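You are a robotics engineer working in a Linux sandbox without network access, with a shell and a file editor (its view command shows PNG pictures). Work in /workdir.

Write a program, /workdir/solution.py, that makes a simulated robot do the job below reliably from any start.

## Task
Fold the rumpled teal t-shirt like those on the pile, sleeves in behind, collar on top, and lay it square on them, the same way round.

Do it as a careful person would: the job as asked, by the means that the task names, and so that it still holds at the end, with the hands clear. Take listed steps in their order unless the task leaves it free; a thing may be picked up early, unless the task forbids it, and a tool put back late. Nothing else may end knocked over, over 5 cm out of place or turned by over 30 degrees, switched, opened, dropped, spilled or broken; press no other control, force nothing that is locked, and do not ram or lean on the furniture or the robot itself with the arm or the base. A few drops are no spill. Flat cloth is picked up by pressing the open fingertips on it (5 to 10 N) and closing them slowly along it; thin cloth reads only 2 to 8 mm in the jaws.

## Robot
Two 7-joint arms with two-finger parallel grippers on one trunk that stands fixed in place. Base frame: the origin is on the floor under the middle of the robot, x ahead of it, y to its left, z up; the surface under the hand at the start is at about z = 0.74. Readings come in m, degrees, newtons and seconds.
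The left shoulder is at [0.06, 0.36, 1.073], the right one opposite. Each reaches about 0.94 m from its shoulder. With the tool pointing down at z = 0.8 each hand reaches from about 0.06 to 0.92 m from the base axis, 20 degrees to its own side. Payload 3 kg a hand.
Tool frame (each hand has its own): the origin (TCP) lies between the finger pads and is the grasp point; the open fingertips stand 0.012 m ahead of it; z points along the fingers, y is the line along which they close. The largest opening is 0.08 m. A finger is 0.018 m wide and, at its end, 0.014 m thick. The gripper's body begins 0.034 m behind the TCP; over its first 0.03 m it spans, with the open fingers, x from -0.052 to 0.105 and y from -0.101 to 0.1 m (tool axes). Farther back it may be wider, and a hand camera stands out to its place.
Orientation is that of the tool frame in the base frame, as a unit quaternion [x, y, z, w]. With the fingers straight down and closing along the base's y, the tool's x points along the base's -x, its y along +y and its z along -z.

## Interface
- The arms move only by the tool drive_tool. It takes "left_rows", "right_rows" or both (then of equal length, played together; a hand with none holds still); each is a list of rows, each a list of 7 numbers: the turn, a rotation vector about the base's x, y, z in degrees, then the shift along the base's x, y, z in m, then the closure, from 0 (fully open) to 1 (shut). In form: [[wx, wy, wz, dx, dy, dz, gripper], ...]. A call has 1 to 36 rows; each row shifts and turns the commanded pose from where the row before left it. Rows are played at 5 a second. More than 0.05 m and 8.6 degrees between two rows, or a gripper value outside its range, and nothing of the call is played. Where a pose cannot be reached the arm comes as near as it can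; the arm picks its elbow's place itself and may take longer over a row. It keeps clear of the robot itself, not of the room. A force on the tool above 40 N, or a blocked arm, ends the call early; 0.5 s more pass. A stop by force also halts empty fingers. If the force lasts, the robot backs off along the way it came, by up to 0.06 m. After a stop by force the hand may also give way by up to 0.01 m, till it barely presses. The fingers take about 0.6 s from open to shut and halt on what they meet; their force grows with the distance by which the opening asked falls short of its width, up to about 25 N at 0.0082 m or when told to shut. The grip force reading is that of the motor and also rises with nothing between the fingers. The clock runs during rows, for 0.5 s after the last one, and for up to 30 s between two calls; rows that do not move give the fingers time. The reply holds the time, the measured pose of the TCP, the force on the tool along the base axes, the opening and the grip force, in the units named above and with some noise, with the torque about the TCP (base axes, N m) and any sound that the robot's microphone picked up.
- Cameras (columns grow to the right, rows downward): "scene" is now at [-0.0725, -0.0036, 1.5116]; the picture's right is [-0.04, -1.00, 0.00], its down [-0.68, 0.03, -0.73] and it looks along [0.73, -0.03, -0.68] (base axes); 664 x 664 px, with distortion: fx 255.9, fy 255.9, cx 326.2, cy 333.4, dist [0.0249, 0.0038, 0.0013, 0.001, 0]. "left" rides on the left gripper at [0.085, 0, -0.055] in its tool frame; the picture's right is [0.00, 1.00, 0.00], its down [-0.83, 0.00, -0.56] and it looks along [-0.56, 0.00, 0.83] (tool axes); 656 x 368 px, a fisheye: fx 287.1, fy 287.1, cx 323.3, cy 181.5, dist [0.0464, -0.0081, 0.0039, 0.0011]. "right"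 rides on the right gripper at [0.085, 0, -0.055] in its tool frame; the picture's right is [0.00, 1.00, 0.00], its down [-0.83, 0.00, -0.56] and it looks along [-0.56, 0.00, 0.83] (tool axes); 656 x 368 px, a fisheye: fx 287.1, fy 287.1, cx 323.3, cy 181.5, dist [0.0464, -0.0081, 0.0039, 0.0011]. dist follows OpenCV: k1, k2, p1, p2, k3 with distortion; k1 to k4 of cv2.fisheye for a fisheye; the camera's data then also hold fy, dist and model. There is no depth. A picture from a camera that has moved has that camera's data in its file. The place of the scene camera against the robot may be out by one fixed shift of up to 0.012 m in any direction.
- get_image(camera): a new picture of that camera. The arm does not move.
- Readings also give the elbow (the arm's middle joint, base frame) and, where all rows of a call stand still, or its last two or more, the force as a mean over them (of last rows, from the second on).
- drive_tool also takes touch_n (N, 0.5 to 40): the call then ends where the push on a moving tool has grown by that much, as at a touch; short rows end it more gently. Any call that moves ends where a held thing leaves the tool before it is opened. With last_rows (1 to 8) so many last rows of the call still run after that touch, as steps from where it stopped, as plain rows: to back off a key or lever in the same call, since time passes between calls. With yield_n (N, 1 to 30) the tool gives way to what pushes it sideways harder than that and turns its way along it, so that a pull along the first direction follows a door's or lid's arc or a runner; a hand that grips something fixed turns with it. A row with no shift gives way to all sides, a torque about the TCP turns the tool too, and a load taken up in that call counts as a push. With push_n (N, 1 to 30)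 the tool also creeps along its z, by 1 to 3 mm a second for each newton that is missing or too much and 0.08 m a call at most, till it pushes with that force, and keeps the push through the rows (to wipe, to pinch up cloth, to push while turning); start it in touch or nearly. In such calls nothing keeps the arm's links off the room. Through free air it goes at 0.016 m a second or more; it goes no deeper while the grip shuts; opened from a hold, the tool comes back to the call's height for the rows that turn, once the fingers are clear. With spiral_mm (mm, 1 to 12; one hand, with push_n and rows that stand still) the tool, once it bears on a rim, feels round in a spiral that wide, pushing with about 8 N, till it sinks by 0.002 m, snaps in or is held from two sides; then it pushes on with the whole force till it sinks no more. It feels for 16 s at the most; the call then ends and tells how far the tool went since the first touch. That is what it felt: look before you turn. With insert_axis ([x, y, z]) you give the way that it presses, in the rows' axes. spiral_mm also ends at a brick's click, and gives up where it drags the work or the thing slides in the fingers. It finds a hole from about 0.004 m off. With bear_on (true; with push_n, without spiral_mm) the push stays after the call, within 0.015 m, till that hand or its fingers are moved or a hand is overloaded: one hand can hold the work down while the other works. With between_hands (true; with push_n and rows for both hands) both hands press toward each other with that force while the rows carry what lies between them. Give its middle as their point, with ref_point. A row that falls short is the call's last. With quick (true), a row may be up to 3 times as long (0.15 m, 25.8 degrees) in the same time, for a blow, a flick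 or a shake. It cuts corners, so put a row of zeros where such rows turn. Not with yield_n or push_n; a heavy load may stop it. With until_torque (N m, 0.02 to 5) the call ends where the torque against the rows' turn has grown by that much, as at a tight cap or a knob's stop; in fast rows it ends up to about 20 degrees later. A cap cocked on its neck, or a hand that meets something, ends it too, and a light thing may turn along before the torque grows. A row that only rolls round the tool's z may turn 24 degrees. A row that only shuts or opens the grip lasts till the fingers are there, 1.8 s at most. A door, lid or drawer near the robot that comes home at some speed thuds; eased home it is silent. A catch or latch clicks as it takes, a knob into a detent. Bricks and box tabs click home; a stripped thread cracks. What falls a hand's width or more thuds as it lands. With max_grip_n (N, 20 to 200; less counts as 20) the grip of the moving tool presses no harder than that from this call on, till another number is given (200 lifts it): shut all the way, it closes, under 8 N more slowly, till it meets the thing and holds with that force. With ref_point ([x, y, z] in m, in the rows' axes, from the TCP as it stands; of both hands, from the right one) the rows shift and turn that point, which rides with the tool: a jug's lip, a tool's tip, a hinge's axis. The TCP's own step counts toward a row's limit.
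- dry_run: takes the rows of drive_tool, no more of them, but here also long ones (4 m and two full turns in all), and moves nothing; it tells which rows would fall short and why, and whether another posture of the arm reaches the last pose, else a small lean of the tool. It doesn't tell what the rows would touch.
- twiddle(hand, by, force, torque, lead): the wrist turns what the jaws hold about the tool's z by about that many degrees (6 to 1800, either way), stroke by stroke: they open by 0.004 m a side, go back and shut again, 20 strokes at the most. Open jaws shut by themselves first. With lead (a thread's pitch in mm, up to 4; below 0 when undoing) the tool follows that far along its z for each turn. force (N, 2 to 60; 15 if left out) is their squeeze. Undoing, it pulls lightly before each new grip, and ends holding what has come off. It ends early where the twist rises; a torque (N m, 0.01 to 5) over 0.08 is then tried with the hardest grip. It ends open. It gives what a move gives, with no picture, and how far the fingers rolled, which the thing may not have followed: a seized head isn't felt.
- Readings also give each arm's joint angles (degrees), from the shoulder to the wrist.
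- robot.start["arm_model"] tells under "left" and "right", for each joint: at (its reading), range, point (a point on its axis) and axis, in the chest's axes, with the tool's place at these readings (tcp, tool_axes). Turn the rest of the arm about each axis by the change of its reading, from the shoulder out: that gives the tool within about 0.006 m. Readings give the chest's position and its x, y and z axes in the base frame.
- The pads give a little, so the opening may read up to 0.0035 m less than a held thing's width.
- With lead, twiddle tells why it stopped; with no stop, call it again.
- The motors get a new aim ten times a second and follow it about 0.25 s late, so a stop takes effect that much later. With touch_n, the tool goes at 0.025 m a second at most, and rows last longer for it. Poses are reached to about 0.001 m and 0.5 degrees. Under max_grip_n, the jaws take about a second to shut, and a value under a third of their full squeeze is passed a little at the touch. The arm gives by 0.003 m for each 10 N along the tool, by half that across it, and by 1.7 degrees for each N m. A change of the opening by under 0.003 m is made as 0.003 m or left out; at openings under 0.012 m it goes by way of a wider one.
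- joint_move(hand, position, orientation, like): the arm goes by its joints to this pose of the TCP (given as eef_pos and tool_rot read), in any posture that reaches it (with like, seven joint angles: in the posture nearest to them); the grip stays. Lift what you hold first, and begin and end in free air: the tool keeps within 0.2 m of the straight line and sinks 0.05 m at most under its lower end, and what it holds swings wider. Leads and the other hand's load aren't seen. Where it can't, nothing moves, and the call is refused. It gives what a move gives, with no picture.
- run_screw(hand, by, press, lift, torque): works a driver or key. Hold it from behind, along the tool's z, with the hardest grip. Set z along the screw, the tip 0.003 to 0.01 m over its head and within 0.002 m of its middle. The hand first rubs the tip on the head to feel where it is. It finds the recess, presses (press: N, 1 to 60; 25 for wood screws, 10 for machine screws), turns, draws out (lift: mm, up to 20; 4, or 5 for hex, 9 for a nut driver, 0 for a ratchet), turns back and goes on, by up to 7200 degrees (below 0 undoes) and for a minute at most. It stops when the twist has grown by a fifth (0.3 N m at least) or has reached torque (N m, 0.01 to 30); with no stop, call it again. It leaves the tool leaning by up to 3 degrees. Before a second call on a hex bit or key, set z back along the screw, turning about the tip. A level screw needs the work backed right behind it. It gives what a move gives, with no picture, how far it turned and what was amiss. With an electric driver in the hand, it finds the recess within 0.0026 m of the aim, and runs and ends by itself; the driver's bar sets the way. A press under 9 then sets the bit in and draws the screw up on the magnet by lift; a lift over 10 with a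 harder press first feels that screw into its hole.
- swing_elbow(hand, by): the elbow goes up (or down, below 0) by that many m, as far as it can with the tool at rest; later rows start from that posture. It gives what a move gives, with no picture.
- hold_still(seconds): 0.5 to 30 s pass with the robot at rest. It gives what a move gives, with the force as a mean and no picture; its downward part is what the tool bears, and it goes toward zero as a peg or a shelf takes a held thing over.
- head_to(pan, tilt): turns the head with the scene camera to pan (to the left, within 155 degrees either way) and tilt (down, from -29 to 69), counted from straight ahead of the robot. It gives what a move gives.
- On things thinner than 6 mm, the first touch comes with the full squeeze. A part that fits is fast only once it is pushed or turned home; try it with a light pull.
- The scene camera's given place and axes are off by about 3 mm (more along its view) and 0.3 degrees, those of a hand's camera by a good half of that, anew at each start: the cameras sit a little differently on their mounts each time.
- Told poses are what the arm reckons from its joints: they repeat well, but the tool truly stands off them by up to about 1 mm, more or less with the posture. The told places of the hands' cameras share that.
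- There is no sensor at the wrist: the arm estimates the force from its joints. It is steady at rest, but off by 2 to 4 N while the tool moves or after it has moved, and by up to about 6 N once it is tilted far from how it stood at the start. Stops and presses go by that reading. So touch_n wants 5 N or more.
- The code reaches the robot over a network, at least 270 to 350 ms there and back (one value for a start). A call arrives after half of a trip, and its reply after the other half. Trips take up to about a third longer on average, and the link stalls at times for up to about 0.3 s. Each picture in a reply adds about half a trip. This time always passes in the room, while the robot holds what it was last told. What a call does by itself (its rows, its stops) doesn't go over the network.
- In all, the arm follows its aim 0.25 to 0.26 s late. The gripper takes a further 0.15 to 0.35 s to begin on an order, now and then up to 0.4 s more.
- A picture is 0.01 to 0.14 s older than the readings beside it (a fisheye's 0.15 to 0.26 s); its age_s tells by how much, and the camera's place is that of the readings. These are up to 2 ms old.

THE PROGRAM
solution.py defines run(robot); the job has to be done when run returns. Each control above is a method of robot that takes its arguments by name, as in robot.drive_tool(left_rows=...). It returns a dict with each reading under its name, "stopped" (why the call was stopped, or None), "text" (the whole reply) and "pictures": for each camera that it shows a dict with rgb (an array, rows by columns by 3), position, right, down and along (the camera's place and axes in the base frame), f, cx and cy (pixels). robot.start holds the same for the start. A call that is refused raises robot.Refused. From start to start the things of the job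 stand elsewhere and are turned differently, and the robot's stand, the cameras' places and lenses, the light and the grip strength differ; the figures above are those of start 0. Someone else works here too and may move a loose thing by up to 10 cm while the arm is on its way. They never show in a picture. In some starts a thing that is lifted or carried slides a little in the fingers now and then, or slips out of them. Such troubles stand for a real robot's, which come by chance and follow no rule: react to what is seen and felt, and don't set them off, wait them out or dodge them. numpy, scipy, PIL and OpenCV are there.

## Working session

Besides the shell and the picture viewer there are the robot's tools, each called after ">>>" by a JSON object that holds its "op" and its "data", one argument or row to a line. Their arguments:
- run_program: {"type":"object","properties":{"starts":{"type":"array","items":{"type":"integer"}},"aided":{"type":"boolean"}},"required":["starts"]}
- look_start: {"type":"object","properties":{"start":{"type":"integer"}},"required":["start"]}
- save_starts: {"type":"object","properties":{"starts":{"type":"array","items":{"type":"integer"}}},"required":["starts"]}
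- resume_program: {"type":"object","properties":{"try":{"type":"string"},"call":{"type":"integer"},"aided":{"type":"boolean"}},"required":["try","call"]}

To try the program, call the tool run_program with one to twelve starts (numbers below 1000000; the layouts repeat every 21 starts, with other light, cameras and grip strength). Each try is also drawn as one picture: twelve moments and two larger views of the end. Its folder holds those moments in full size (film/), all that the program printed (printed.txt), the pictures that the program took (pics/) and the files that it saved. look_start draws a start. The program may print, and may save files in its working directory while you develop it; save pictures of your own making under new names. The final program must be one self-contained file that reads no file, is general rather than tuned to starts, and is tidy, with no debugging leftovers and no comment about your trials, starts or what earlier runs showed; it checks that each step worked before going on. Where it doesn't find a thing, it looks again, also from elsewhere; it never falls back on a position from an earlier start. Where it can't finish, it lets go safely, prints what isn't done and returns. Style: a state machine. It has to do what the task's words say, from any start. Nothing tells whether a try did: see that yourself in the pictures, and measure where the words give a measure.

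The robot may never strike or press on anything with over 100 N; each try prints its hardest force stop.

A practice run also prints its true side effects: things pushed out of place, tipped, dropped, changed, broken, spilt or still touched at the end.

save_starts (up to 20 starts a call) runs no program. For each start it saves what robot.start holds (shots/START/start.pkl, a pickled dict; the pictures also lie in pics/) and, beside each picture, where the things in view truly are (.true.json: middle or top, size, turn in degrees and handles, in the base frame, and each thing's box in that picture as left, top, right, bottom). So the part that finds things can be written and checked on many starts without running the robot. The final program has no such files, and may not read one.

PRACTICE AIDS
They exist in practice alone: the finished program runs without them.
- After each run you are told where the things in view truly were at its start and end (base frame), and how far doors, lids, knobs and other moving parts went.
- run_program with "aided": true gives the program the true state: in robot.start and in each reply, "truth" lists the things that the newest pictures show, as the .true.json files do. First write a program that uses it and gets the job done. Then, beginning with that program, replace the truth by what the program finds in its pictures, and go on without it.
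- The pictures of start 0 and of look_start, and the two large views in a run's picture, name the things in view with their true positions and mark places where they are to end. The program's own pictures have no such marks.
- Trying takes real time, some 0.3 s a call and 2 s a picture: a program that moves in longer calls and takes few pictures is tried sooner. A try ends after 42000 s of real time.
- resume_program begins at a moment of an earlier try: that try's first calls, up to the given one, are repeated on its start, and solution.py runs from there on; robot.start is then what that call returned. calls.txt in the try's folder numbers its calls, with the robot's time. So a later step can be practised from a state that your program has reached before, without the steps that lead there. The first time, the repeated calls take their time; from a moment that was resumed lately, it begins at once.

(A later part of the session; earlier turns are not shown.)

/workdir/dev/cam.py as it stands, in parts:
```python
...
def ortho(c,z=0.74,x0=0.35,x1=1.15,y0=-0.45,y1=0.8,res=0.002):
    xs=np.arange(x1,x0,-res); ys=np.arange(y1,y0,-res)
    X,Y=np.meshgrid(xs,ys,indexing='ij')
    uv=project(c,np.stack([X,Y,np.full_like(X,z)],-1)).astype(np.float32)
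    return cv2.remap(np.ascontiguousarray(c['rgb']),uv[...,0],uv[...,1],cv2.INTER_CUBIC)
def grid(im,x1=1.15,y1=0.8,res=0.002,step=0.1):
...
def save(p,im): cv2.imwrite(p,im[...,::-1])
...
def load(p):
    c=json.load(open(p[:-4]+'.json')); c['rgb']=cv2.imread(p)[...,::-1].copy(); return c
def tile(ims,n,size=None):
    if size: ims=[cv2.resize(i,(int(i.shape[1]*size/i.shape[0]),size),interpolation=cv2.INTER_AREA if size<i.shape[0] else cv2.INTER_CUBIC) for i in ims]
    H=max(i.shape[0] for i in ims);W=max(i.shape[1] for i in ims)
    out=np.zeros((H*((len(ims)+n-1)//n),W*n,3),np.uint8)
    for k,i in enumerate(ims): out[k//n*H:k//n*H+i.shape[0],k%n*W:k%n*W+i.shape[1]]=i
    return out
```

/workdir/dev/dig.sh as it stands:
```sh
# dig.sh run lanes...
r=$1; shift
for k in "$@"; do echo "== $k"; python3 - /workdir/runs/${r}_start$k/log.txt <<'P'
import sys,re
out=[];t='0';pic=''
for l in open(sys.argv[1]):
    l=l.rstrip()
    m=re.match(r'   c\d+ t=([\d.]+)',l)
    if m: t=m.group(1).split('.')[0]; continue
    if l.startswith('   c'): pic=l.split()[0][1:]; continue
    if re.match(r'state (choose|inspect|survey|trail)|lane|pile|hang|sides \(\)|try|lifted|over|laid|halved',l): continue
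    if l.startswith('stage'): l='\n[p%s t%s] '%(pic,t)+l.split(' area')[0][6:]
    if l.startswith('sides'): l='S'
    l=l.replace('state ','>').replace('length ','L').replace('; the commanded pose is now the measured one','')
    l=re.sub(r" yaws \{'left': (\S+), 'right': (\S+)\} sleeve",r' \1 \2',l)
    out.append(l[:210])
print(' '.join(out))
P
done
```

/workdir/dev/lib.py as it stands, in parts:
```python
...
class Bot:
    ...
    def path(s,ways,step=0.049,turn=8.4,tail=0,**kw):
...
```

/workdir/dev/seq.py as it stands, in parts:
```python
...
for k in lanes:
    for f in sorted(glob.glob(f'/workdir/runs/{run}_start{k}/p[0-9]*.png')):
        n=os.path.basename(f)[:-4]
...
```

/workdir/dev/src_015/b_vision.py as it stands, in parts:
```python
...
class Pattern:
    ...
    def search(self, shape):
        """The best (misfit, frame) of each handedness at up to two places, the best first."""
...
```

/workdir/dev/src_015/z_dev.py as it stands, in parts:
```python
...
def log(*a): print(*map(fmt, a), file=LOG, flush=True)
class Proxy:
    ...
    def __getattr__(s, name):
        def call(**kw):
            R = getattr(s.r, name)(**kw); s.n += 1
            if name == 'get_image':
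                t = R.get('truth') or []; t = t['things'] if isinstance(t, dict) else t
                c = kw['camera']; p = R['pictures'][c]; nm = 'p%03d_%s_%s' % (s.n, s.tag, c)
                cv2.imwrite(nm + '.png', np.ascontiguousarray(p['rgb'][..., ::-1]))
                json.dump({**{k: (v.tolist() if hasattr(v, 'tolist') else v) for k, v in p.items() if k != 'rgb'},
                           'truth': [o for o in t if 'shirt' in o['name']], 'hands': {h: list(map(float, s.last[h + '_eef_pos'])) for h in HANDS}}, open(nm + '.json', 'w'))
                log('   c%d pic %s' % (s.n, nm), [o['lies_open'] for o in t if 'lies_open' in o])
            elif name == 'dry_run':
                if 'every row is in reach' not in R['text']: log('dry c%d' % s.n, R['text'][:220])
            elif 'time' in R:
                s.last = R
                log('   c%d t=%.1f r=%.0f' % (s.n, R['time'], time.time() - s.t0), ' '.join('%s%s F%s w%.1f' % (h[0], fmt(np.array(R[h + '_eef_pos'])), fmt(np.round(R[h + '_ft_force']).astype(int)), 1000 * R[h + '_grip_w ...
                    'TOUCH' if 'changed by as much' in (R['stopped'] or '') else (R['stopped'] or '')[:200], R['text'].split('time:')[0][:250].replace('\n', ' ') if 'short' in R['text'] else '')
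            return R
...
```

View /workdir/dev/o.png

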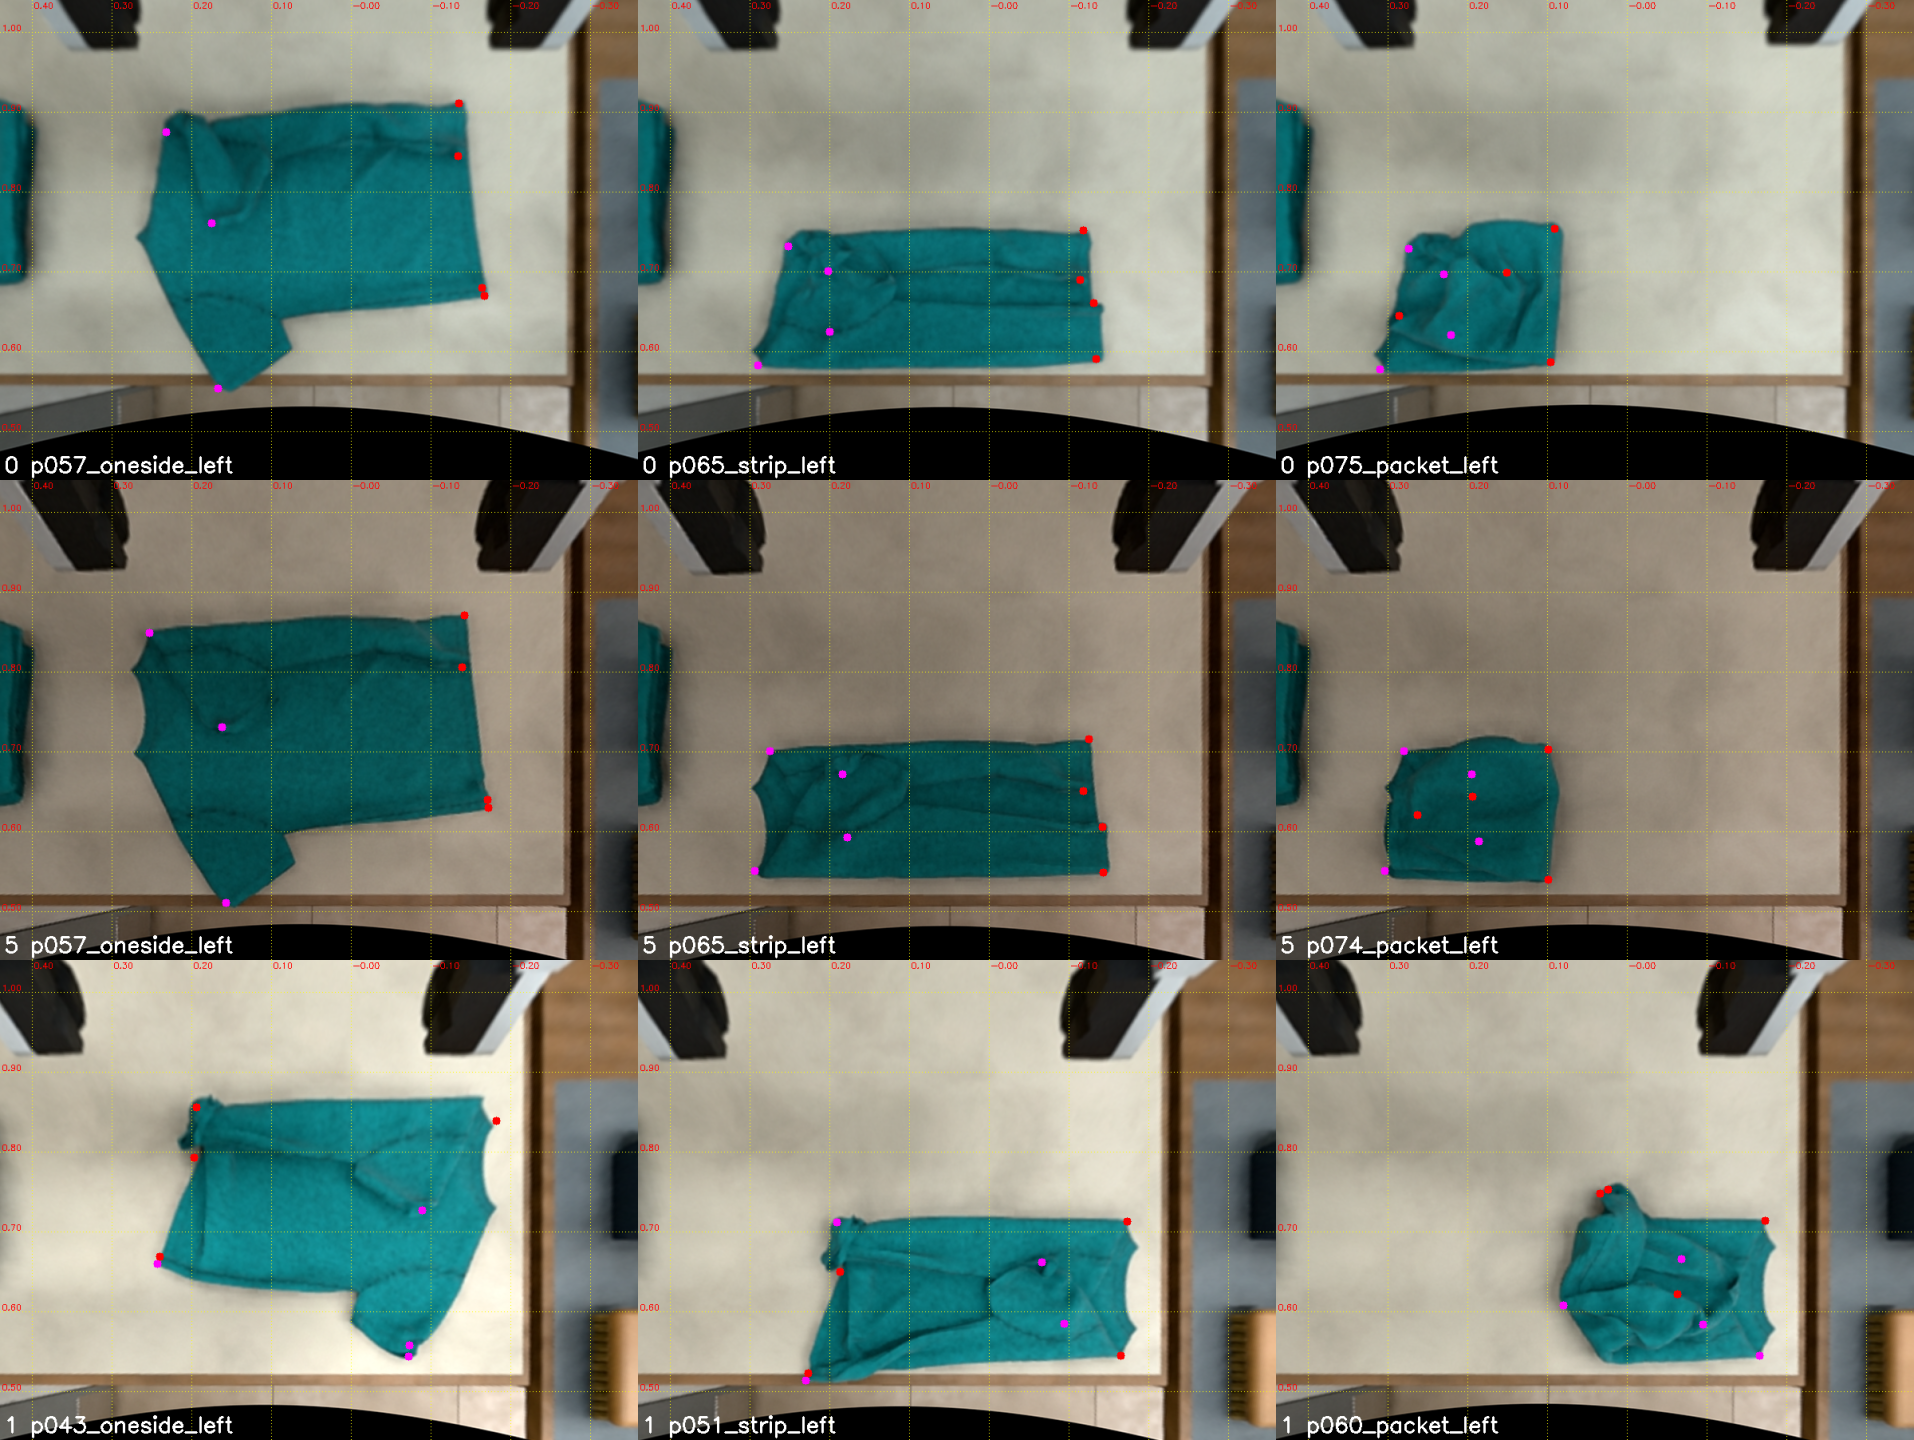

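```bash
cd /workdir/dev; cat cam.py; cat > pile.py <<'E'
import sys,glob,re
from cam import *
# usage: pile.py run lanes pattern cols size : top views round the pile
run=sys.argv[1]; lanes=sys.argv[2].split(','); pat=sys.argv[3]; cols=int(sys.argv[4]); size=int(sys.argv[5])
ims=[]
for k in lanes:
    L=open(f'/workdir/runs/{run}_start{k}/log.txt').read()
    m=re.search(r'pile \[([\d.]+),([\d.]+)\]',L); px,py=float(m[1]),float(m[2])
    for f in sorted(glob.glob(f'/workdir/runs/{run}_start{k}/p[0-9]*.png')):
        n=os.path.basename(f)[:-4]
        if not re.search(pat,n): continue
        c=load(f); s=0.0007
        x1,y1=px+0.18,py+0.17
        im=np.ascontiguousarray(np.clip(ortho(c,0.79 if 'survey' not in n else 0.773,px-0.18,x1,py-0.17,y1,s)*1.0,0,255).astype(np.uint8))
        P=lambda x,y:(int((y1-y)/s),int((x1-x)/s))
        cv2.rectangle(im,P(px+0.1145,py+0.0905),P(px-0.1145,py-0.0905),(255,255,0),1)
        cv2.putText(im,f'{k} {n}',(5,im.shape[0]-10),0,0.7,(255,255,255),2); ims.append(im)
save('/workdir/dev/o.png',tile(ims,cols,size)); print(len(ims))
E
python3 pile.py 015 0,5,1 'p00[45]_survey|verify' 3 400
```

```text
import numpy as np, cv2
def project(c, P):
    P=np.asarray(P,float); d=P-np.asarray(c['position'])
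    x=d@np.asarray(c['right']); y=d@np.asarray(c['down']); z=d@np.asarray(c['along'])
    k=np.asarray(c['dist'])
    if c['model']=='fisheye':
        r=np.hypot(x,y)+1e-12; th=np.arctan2(r,z); t2=th*th
        td=th*(1+t2*(k[0]+t2*(k[1]+t2*(k[2]+t2*k[3]))))
        u=x/r*td; v=y/r*td
    else:
        z=np.maximum(z,1e-3); a=x/z;b=y/z;r2=a*a+b*b
        g=1+r2*(k[0]+r2*(k[1]+r2*k[4]))
        u=a*g+2*k[2]*a*b+k[3]*(r2+2*a*a); v=b*g+k[2]*(r2+2*b*b)+2*k[3]*a*b
    return np.stack([c['cx']+c['f']*u,c['cy']+c['fy']*v],-1)
def ortho(c,z=0.74,x0=0.35,x1=1.15,y0=-0.45,y1=0.8,res=0.002):
    xs=np.arange(x1,x0,-res); ys=np.arange(y1,y0,-res)
    X,Y=np.meshgrid(xs,ys,indexing='ij')
    uv=project(c,np.stack([X,Y,np.full_like(X,z)],-1)).astype(np.float32)
    return cv2.remap(np.ascontiguousarray(c['rgb']),uv[...,0],uv[...,1],cv2.INTER_CUBIC)
def grid(im,x1=1.15,y1=0.8,res=0.002,step=0.1):
    im=im.copy();H,W=im.shape[:2]
    for x in np.arange(-1,2,step):
        r=int(round((x1-x)/res))
        if 0<=r<H:
            im[r,::4]=(255,255,0); cv2.putText(im,'%.2f'%x,(2,r-2),0,0.35,(255,0,0),1)
    for y in np.arange(-1,2,step):
        c=int(round((y1-y)/res))
        if 0<=c<W:
            im[::4,c]=(255,255,0); cv2.putText(im,'%.2f'%y,(c+2,10),0,0.35,(255,0,0),1)
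    return im
def save(p,im): cv2.imwrite(p,im[...,::-1])
import json,glob,os
def load(p):
    c=json.load(open(p[:-4]+'.json')); c['rgb']=cv2.imread(p)[...,::-1].copy(); return c
def tile(ims,n,size=None):
    if size: ims=[cv2.resize(i,(int(i.shape[1]*size/i.shape[0]),size),interpolation=cv2.INTER_AREA if size<i.shape[0] else cv2.INTER_CUBIC) for i in ims]
    H=max(i.shape[0] for i in ims);W=max(i.shape[1] for i in ims)
    out=np.zeros((H*((len(ims)+n-1)//n),W*n,3),np.uint8)
    for k,i in enumerate(ims): out[k//n*H:k//n*H+i.shape[0],k%n*W:k%n*W+i.shape[1]]=i
    return out
9
```

View /workdir/dev/o.png

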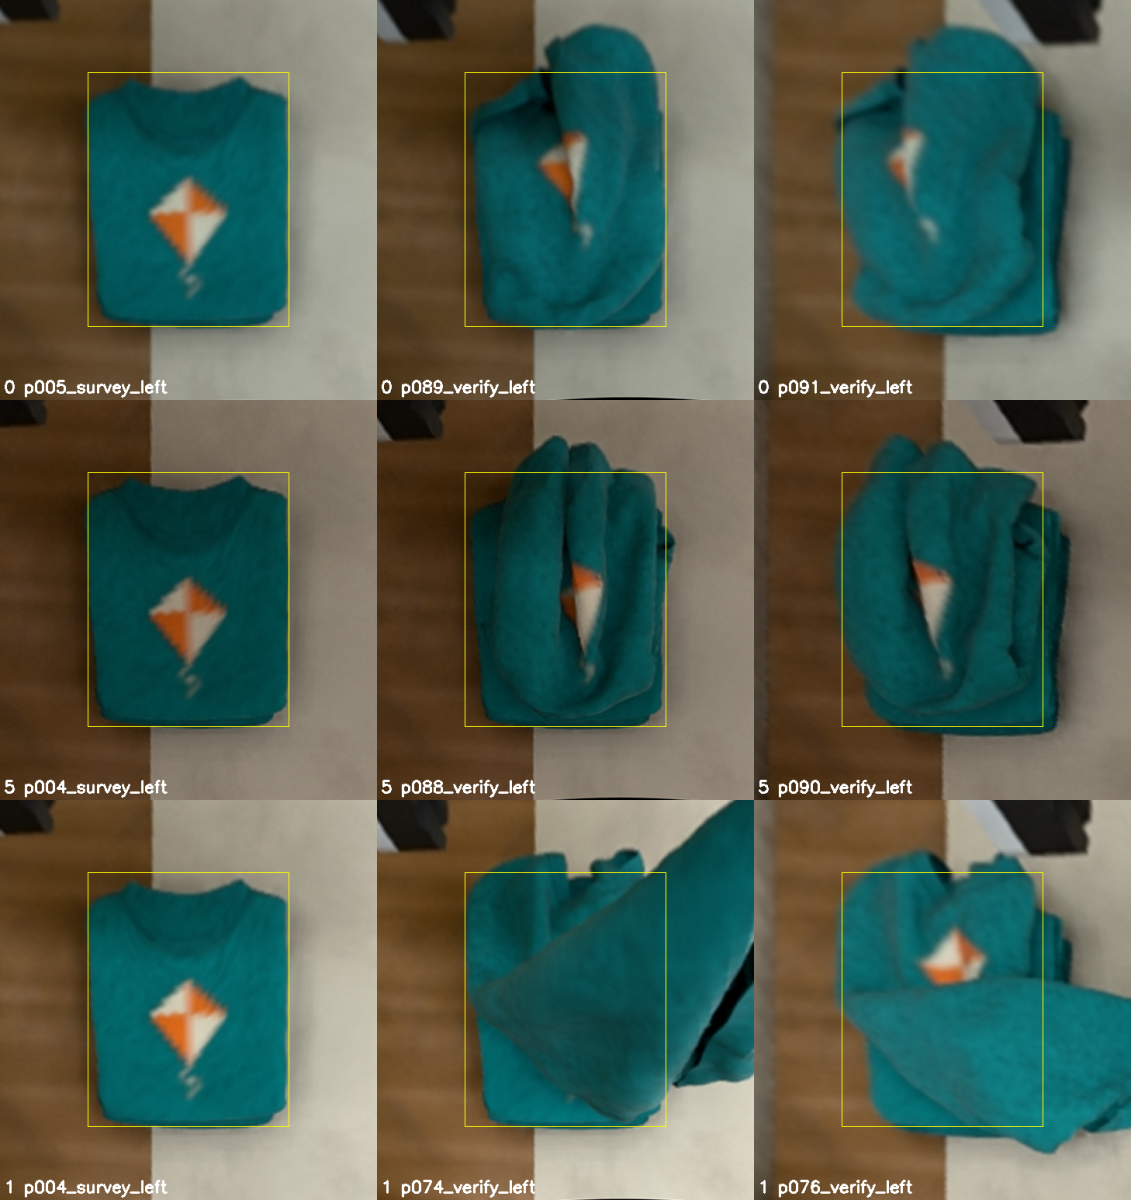

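```bash
cd /workdir/dev; sh dig.sh 015 2 3 4 6 7 8 9 10 11 | cut -c1-1500
```

```text
== 2

[p7 t11] loose >take_tip L0.4181 L0.4675 >spread span 0.4675 0.5285 
[p33 t81] spread S >take_side >fold_far_side face up False 70 90 right 
[p47 t113] one side >take_tip L0.4065 L0.4089 L0.4058 L0.4184 >spread span 0.4184 0.4884 
[p93 t231] spread S CAP
== 3

[p6 t10] loose >take_tip L0.381 L0.4428 >spread span 0.4428 0.5128 
[p31 t78] spread S >take_side >fold_far_side face up True -90 -70 left 
[p44 t112] loose >take_tip L0.3878 L0.4334 >spread span 0.4334 0.4839 
[p70 t185] spread CAP
== 4

[p6 t9] loose >take_tip L0.414 L0.4576 >spread span 0.4576 0.5276 
[p30 t74] spread S >take_side >fold_far_side face up False 70 90 right 
[p43 t106] one side S one side misfit 0.007624 crease [0.079,0.093] wavy 0.03411 hem [0.061,0.417] cuff [0.248,0.125] origin [0.792,-0.169] 91.75 >take_side >fold_far_side face up True -90 90 right 
[p57 t138] loose >take_tip L0.3904 L0.479 >spread span 0.479 0.549 
[p83 t208] spread S CAP
== 6

[p6 t9] loose >take_tip L0.3796 L0.452 >spread span 0.452 0.522 
[p30 t72] spread S >take_side >fold_far_side face up True -90 -70 left 
[p43 t103] loose S >take_side >fold_far_side face up False -90 90 left 
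[p57 t136] one side S one side misfit 0.004843 crease [0.087,0.094] wavy 0.03406 hem [0.156,0.434] cuff [0.243,0.109] origin [0.796,0.288] -88.25 >take_side >fold_far_side face up True -90 90 left 
[p70 t167] loose S CAP
== 7

[p7 t12] loose >take_tip L0.3789 L0.4462 >spread span 0.4462 0.5034 
[p34 t84] spread >take_tip L0.4483 >spread span 0.4483 0.4926 
[p53 t131] spread S >take_side >take_tip L0.4389 >spread span 0.4389 0.4668 
[p71 t178] spread S CAP
== 8

[p7 t11] loose >take_tip L0.4167 L0.4517 >spread span 0.4517 0.5141 
[p33 t81] spread S >take_side >fold_far_side face up False 70 90 right 
[p47 t114] one side S one side misfit 0.007647 crease [0.087,0.079] wavy 0.03643 hem [0.07,0.364] cuff [0.25,0.121] origin [0.775,-0.216] 86 >take_side >fold_far_side face up True -90 90 right 
[p62 t150] loose S CAP
== 9

[p7 t11] loose >take_tip L0.4232 >spread span 0.4232 0.4932 
[p26 t62] spread S >take_side >fold_far_side face up False -90 90 right 
[p39 t94] one side >take_tip L0.347 L0.367 L0.3866 L0.376 >spread span 0.376 0.446 
[p84 t209] spread CAP
== 10

[p7 t11] loose >take_tip L0.418 L0.458 >spread span 0.458 0.5095 
[p33 t81] spread S >take_side >fold_far_side face up False 70 90 right 
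[p47 t113] one side >take_tip L0.4567 >spread span 0.4567 0.5142 
[p66 t162] spread S CAP
== 11

[p7 t10] loose >take_tip L0.411 L0.4432 >spread span 0.4432 0.5018 
[p33 t79] spread S >take_side >fold_far_side face up False -90 90 right 
[p47 t111] one side S one side misfit 0.006601 crease [0.091,0.12] wavy 0.007857 hem [0.087,0.432] cuff [0.249,0.118] origin [0.815,-0.211] 94 >fold_near_side right held [0.326,0.09] flap 0.1359 left held [0.199,0.398] flap 0.01748 
[p55 t131] strip strip centre [0.667,-0.009] -88.9 widths [0.171,0.175] L0.4096 wavy 0.03231 skew 11.37 notch 0.01261 >fold_in_half half [0.664,0.182,0.755,1.102,0.0,0.0,0.035] [0.671,-0.177,0.785,1.102,23.487,6.858,0.0] 
[p64 t149] packet packet centre [0.672,-0.084] -96.76 widths [0.107,0.201] L0.2717 wavy 0.037 skew -17.33 fill 0.9705 >lay_on_pile dry c66 left hand would fall short: row 17, 18 (row 17: the arm is stretched; short by 0.009 m and 1.0 degrees; another posture of the arm reaches the last pose) ready False -6.761 -81.51 interrupted stopped in row 25 (left hand): the arm was blocked >recover 
[p77 t179] loose CAP
```

```bash
cd /workdir/dev; python3 seq.py 015 2,3,4,6,7,8 'spread|oneside|strip|packet|p0[2-9]._loose' 6 230
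```

```text
20
```

View /workdir/dev/o.png

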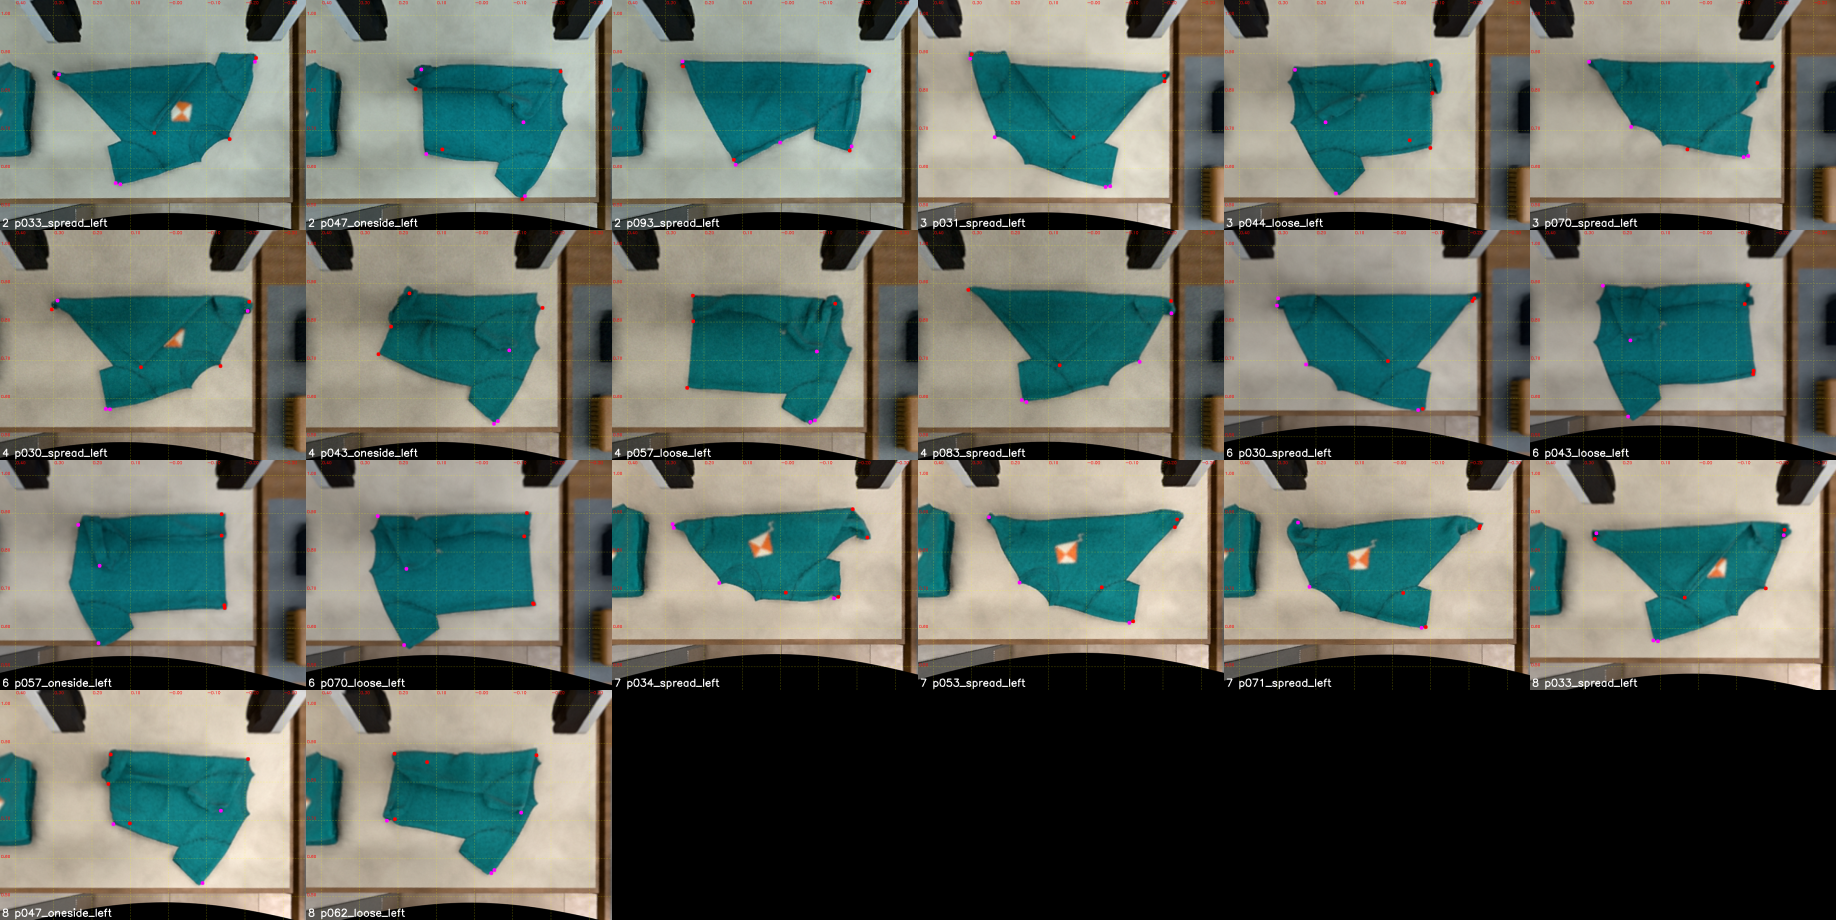

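```bash
cd /workdir/dev; cat > top.py <<'E'
import sys,glob,re
from cam import *
# usage: top.py run cols size lane:call ...  : contrast-stretched top views of the mat
run=sys.argv[1]; cols=int(sys.argv[2]); size=int(sys.argv[3]); ims=[]
for a in sys.argv[4:]:
    k,pat=a.split(':')
    for f in sorted(glob.glob(f'/workdir/runs/{run}_start{k}/p[0-9]*.png')):
        n=os.path.basename(f)[:-4]
        if n.endswith('scene') or not (int(n[1:4])==int(pat) if pat.isdigit() else re.search(pat,n)): continue
        c=load(f); im=ortho(c,0.745,0.48,0.94,-0.28,0.36,0.001).astype(np.float32)
        r,g,b=np.moveaxis(im,-1,0); m=(r<0.7*np.minimum(g,b)-4)
        v=(g+b)/2; med=np.median(v[m]) if m.any() else 100
        s=np.clip(150+(v/med-1)*330,0,255)
        im[m]=np.stack([s*0.55,s,s],-1)[m]
        im=np.ascontiguousarray(grid(np.clip(im,0,255).astype(np.uint8),0.94,0.36,0.001))
        for o in c['truth']:
            if 'lies_open' in o:
                for key,v in o.items():
                    if isinstance(v,list) and v and isinstance(v[0],list) and len(v)==4 and 'own' in key:
                        for i,p in enumerate(v): cv2.circle(im,(int((0.36-p[1])*1000),int((0.94-p[0])*1000)),4,(255,0,0) if i<2 else (255,0,255),-1)
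        cv2.putText(im,f'{k} {n[:-5]}',(5,im.shape[0]-8),0,0.8,(255,255,0),2); ims.append(im)
save('/workdir/dev/o.png',tile(ims,cols,size)); print(len(ims))
E
python3 -c "
import json;print(json.load(open('/workdir/runs/015_start2/p033_spread_left.json'))['truth'])"; python3 top.py 015 4 330 2:33 2:47 3:31 3:44 6:30 6:43 6:57 6:70 9:26 9:39 10:33 10:47 5:31 5:44 11:33 11:47
```

```text
[{'name': 'teal school t-shirt', 'centre': [0.768, 0.02, 0.745], 'corners': [[0.677, -0.16, 0.744], [0.889, -0.229, 0.749], [0.846, 0.286, 0.762], [0.562, 0.138, 0.748]], 'top_z': 0.764, 'own_corners': [[0.693, 0.037, 0.755], [0.836, 0.29, 0.764], [0.559, 0.126, 0.75], [0.879, -0.226, 0.75]], 'lies_open': 0.67, 'neck': [0.657, -0.113, 0.742]}]
16
```

View /workdir/dev/o.png

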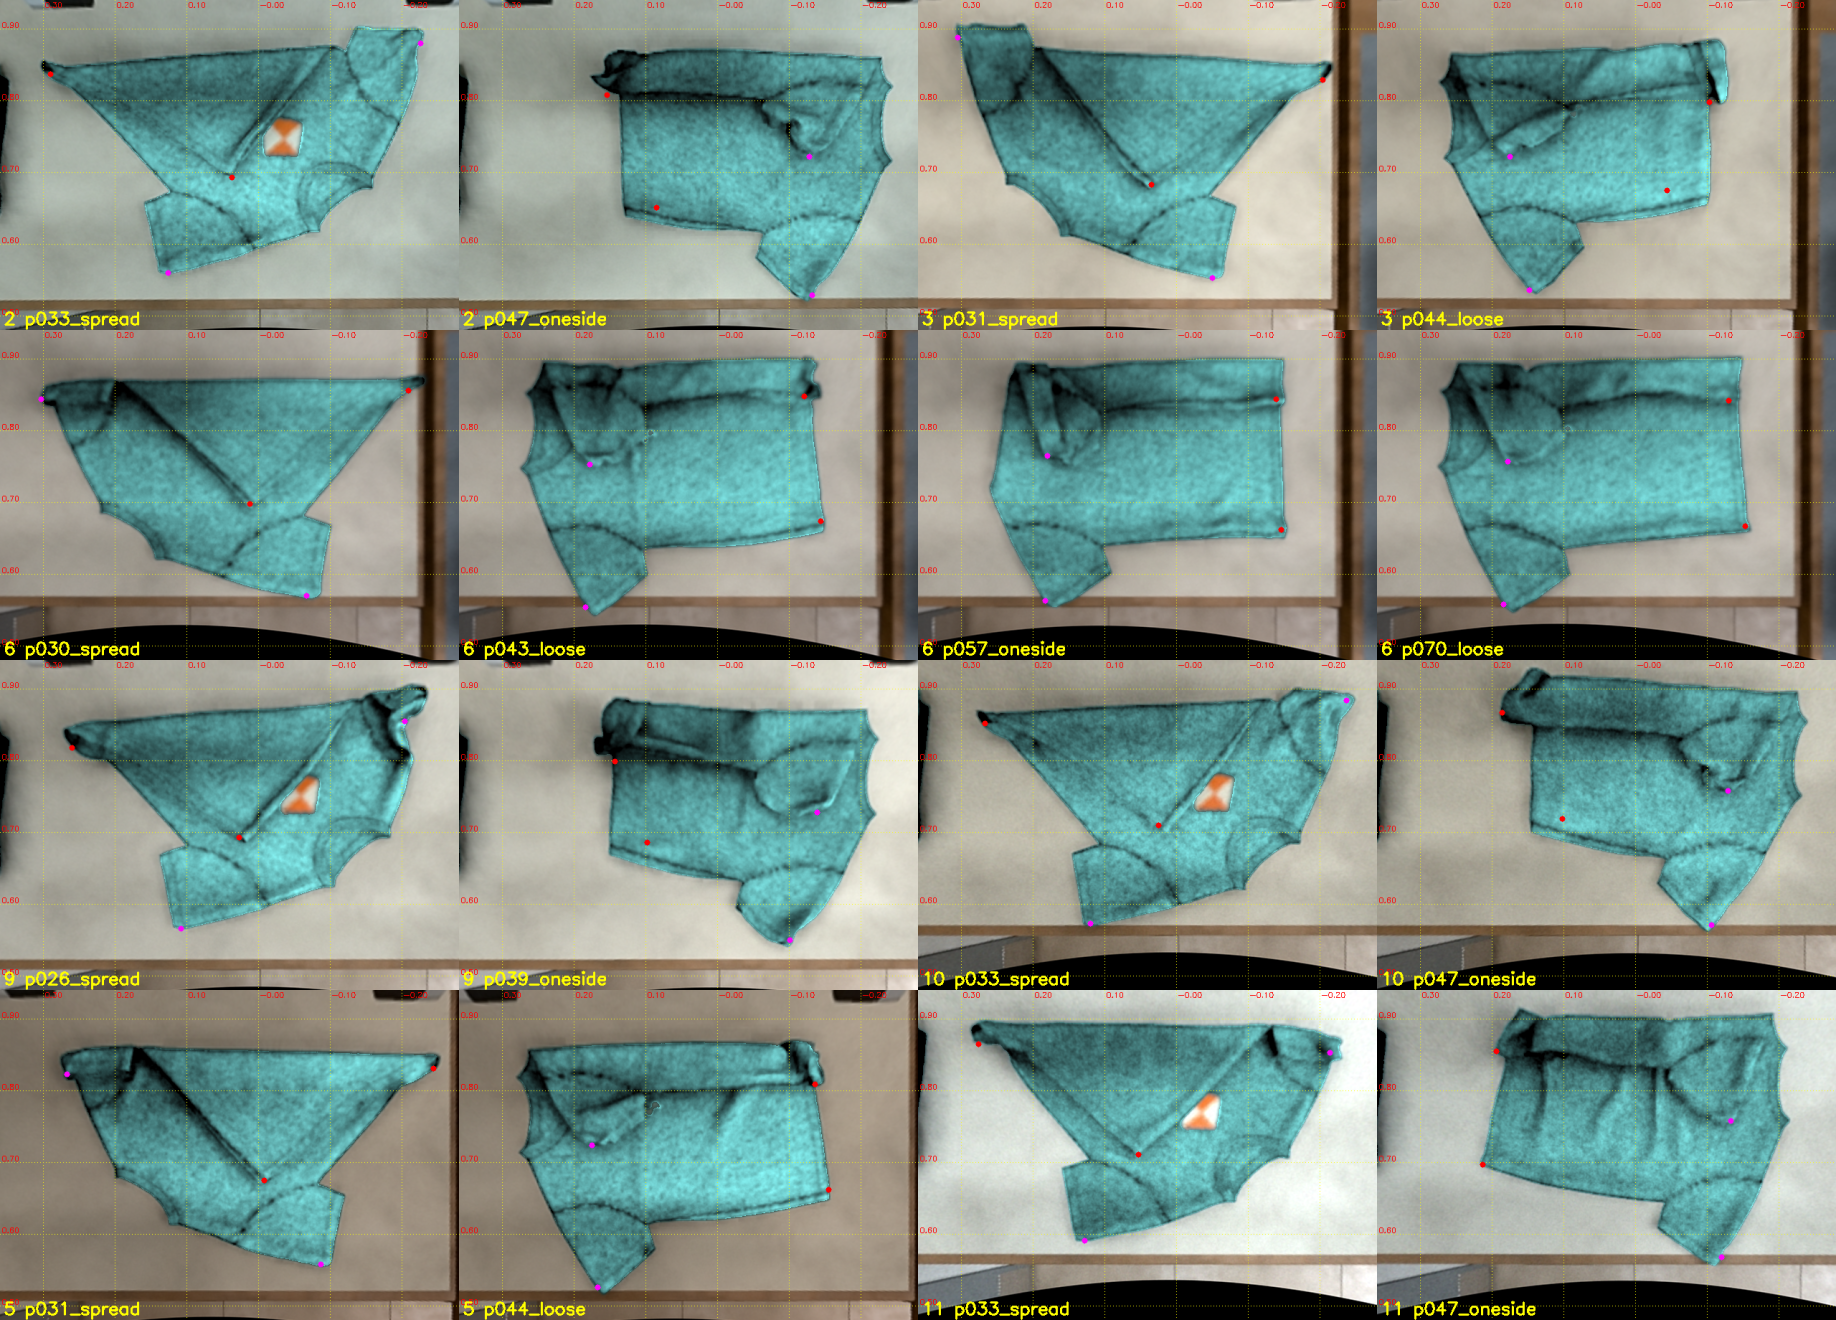

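```bash
cd /workdir/dev; cat sc.py; for k in 0 2 3 5 6 10 11; do ls ../runs/015_start$k/ | grep hang | tr '\n' ' '; echo; done; python3 sc.py 015 6 230 410 170 400 1.8 0:39 0:52 5:39 5:52 6:38 6:52 2:42 3:39 10:42 11:42 9:34 4:38
```

```text
import sys,glob,re
from cam import *
# sc.py run cols x0 x1 y0 y1 scale lane:call...
run=sys.argv[1]; cols=int(sys.argv[2]); x0,x1,y0,y1=map(int,sys.argv[3:7]); sc=float(sys.argv[7]); ims=[]
for a in sys.argv[8:]:
    k,n=a.split(':'); f=glob.glob(f'/workdir/runs/{run}_start{k}/p{int(n):03d}_*.png')[0]; c=load(f)
    im=np.ascontiguousarray(cv2.resize(c['rgb'][y0:y1,x0:x1],None,fx=sc,fy=sc,interpolation=cv2.INTER_CUBIC)).astype(np.float32)
    m=im[...,0]<0.6*im[...,1]; im[m]*=1.6; im=np.clip(im,0,255).astype(np.uint8)
    cv2.putText(im,a,(5,20),0,0.7,(255,0,0),2); ims.append(im)
save('o.png',tile(ims,cols))
p039_hang_scene.json p039_hang_scene.png p041_hang_scene.json p041_hang_scene.png p052_hang_scene.json p052_hang_scene.png p054_hang_scene.json p054_hang_scene.png 
p042_hang_scene.json p042_hang_scene.png p044_hang_scene.json p044_hang_scene.png 
p039_hang_scene.json p039_hang_scene.png p041_hang_scene.json p041_hang_scene.png 
p039_hang_scene.json p039_hang_scene.png p041_hang_scene.json p041_hang_scene.png p052_hang_scene.json p052_hang_scene.png p054_hang_scene.json p054_hang_scene.png 
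p038_hang_scene.json p038_hang_scene.png p040_hang_scene.json p040_hang_scene.png p052_hang_scene.json p052_hang_scene.png p054_hang_scene.json p054_hang_scene.png p065_hang_scene.json p065_hang_scene.png p067_hang_scene.json p067_hang_scene.png 
p042_hang_scene.json p042_hang_scene.png p044_hang_scene.json p044_hang_scene.png 
p042_hang_scene.json p042_hang_scene.png p044_hang_scene.json p044_hang_scene.png 
```

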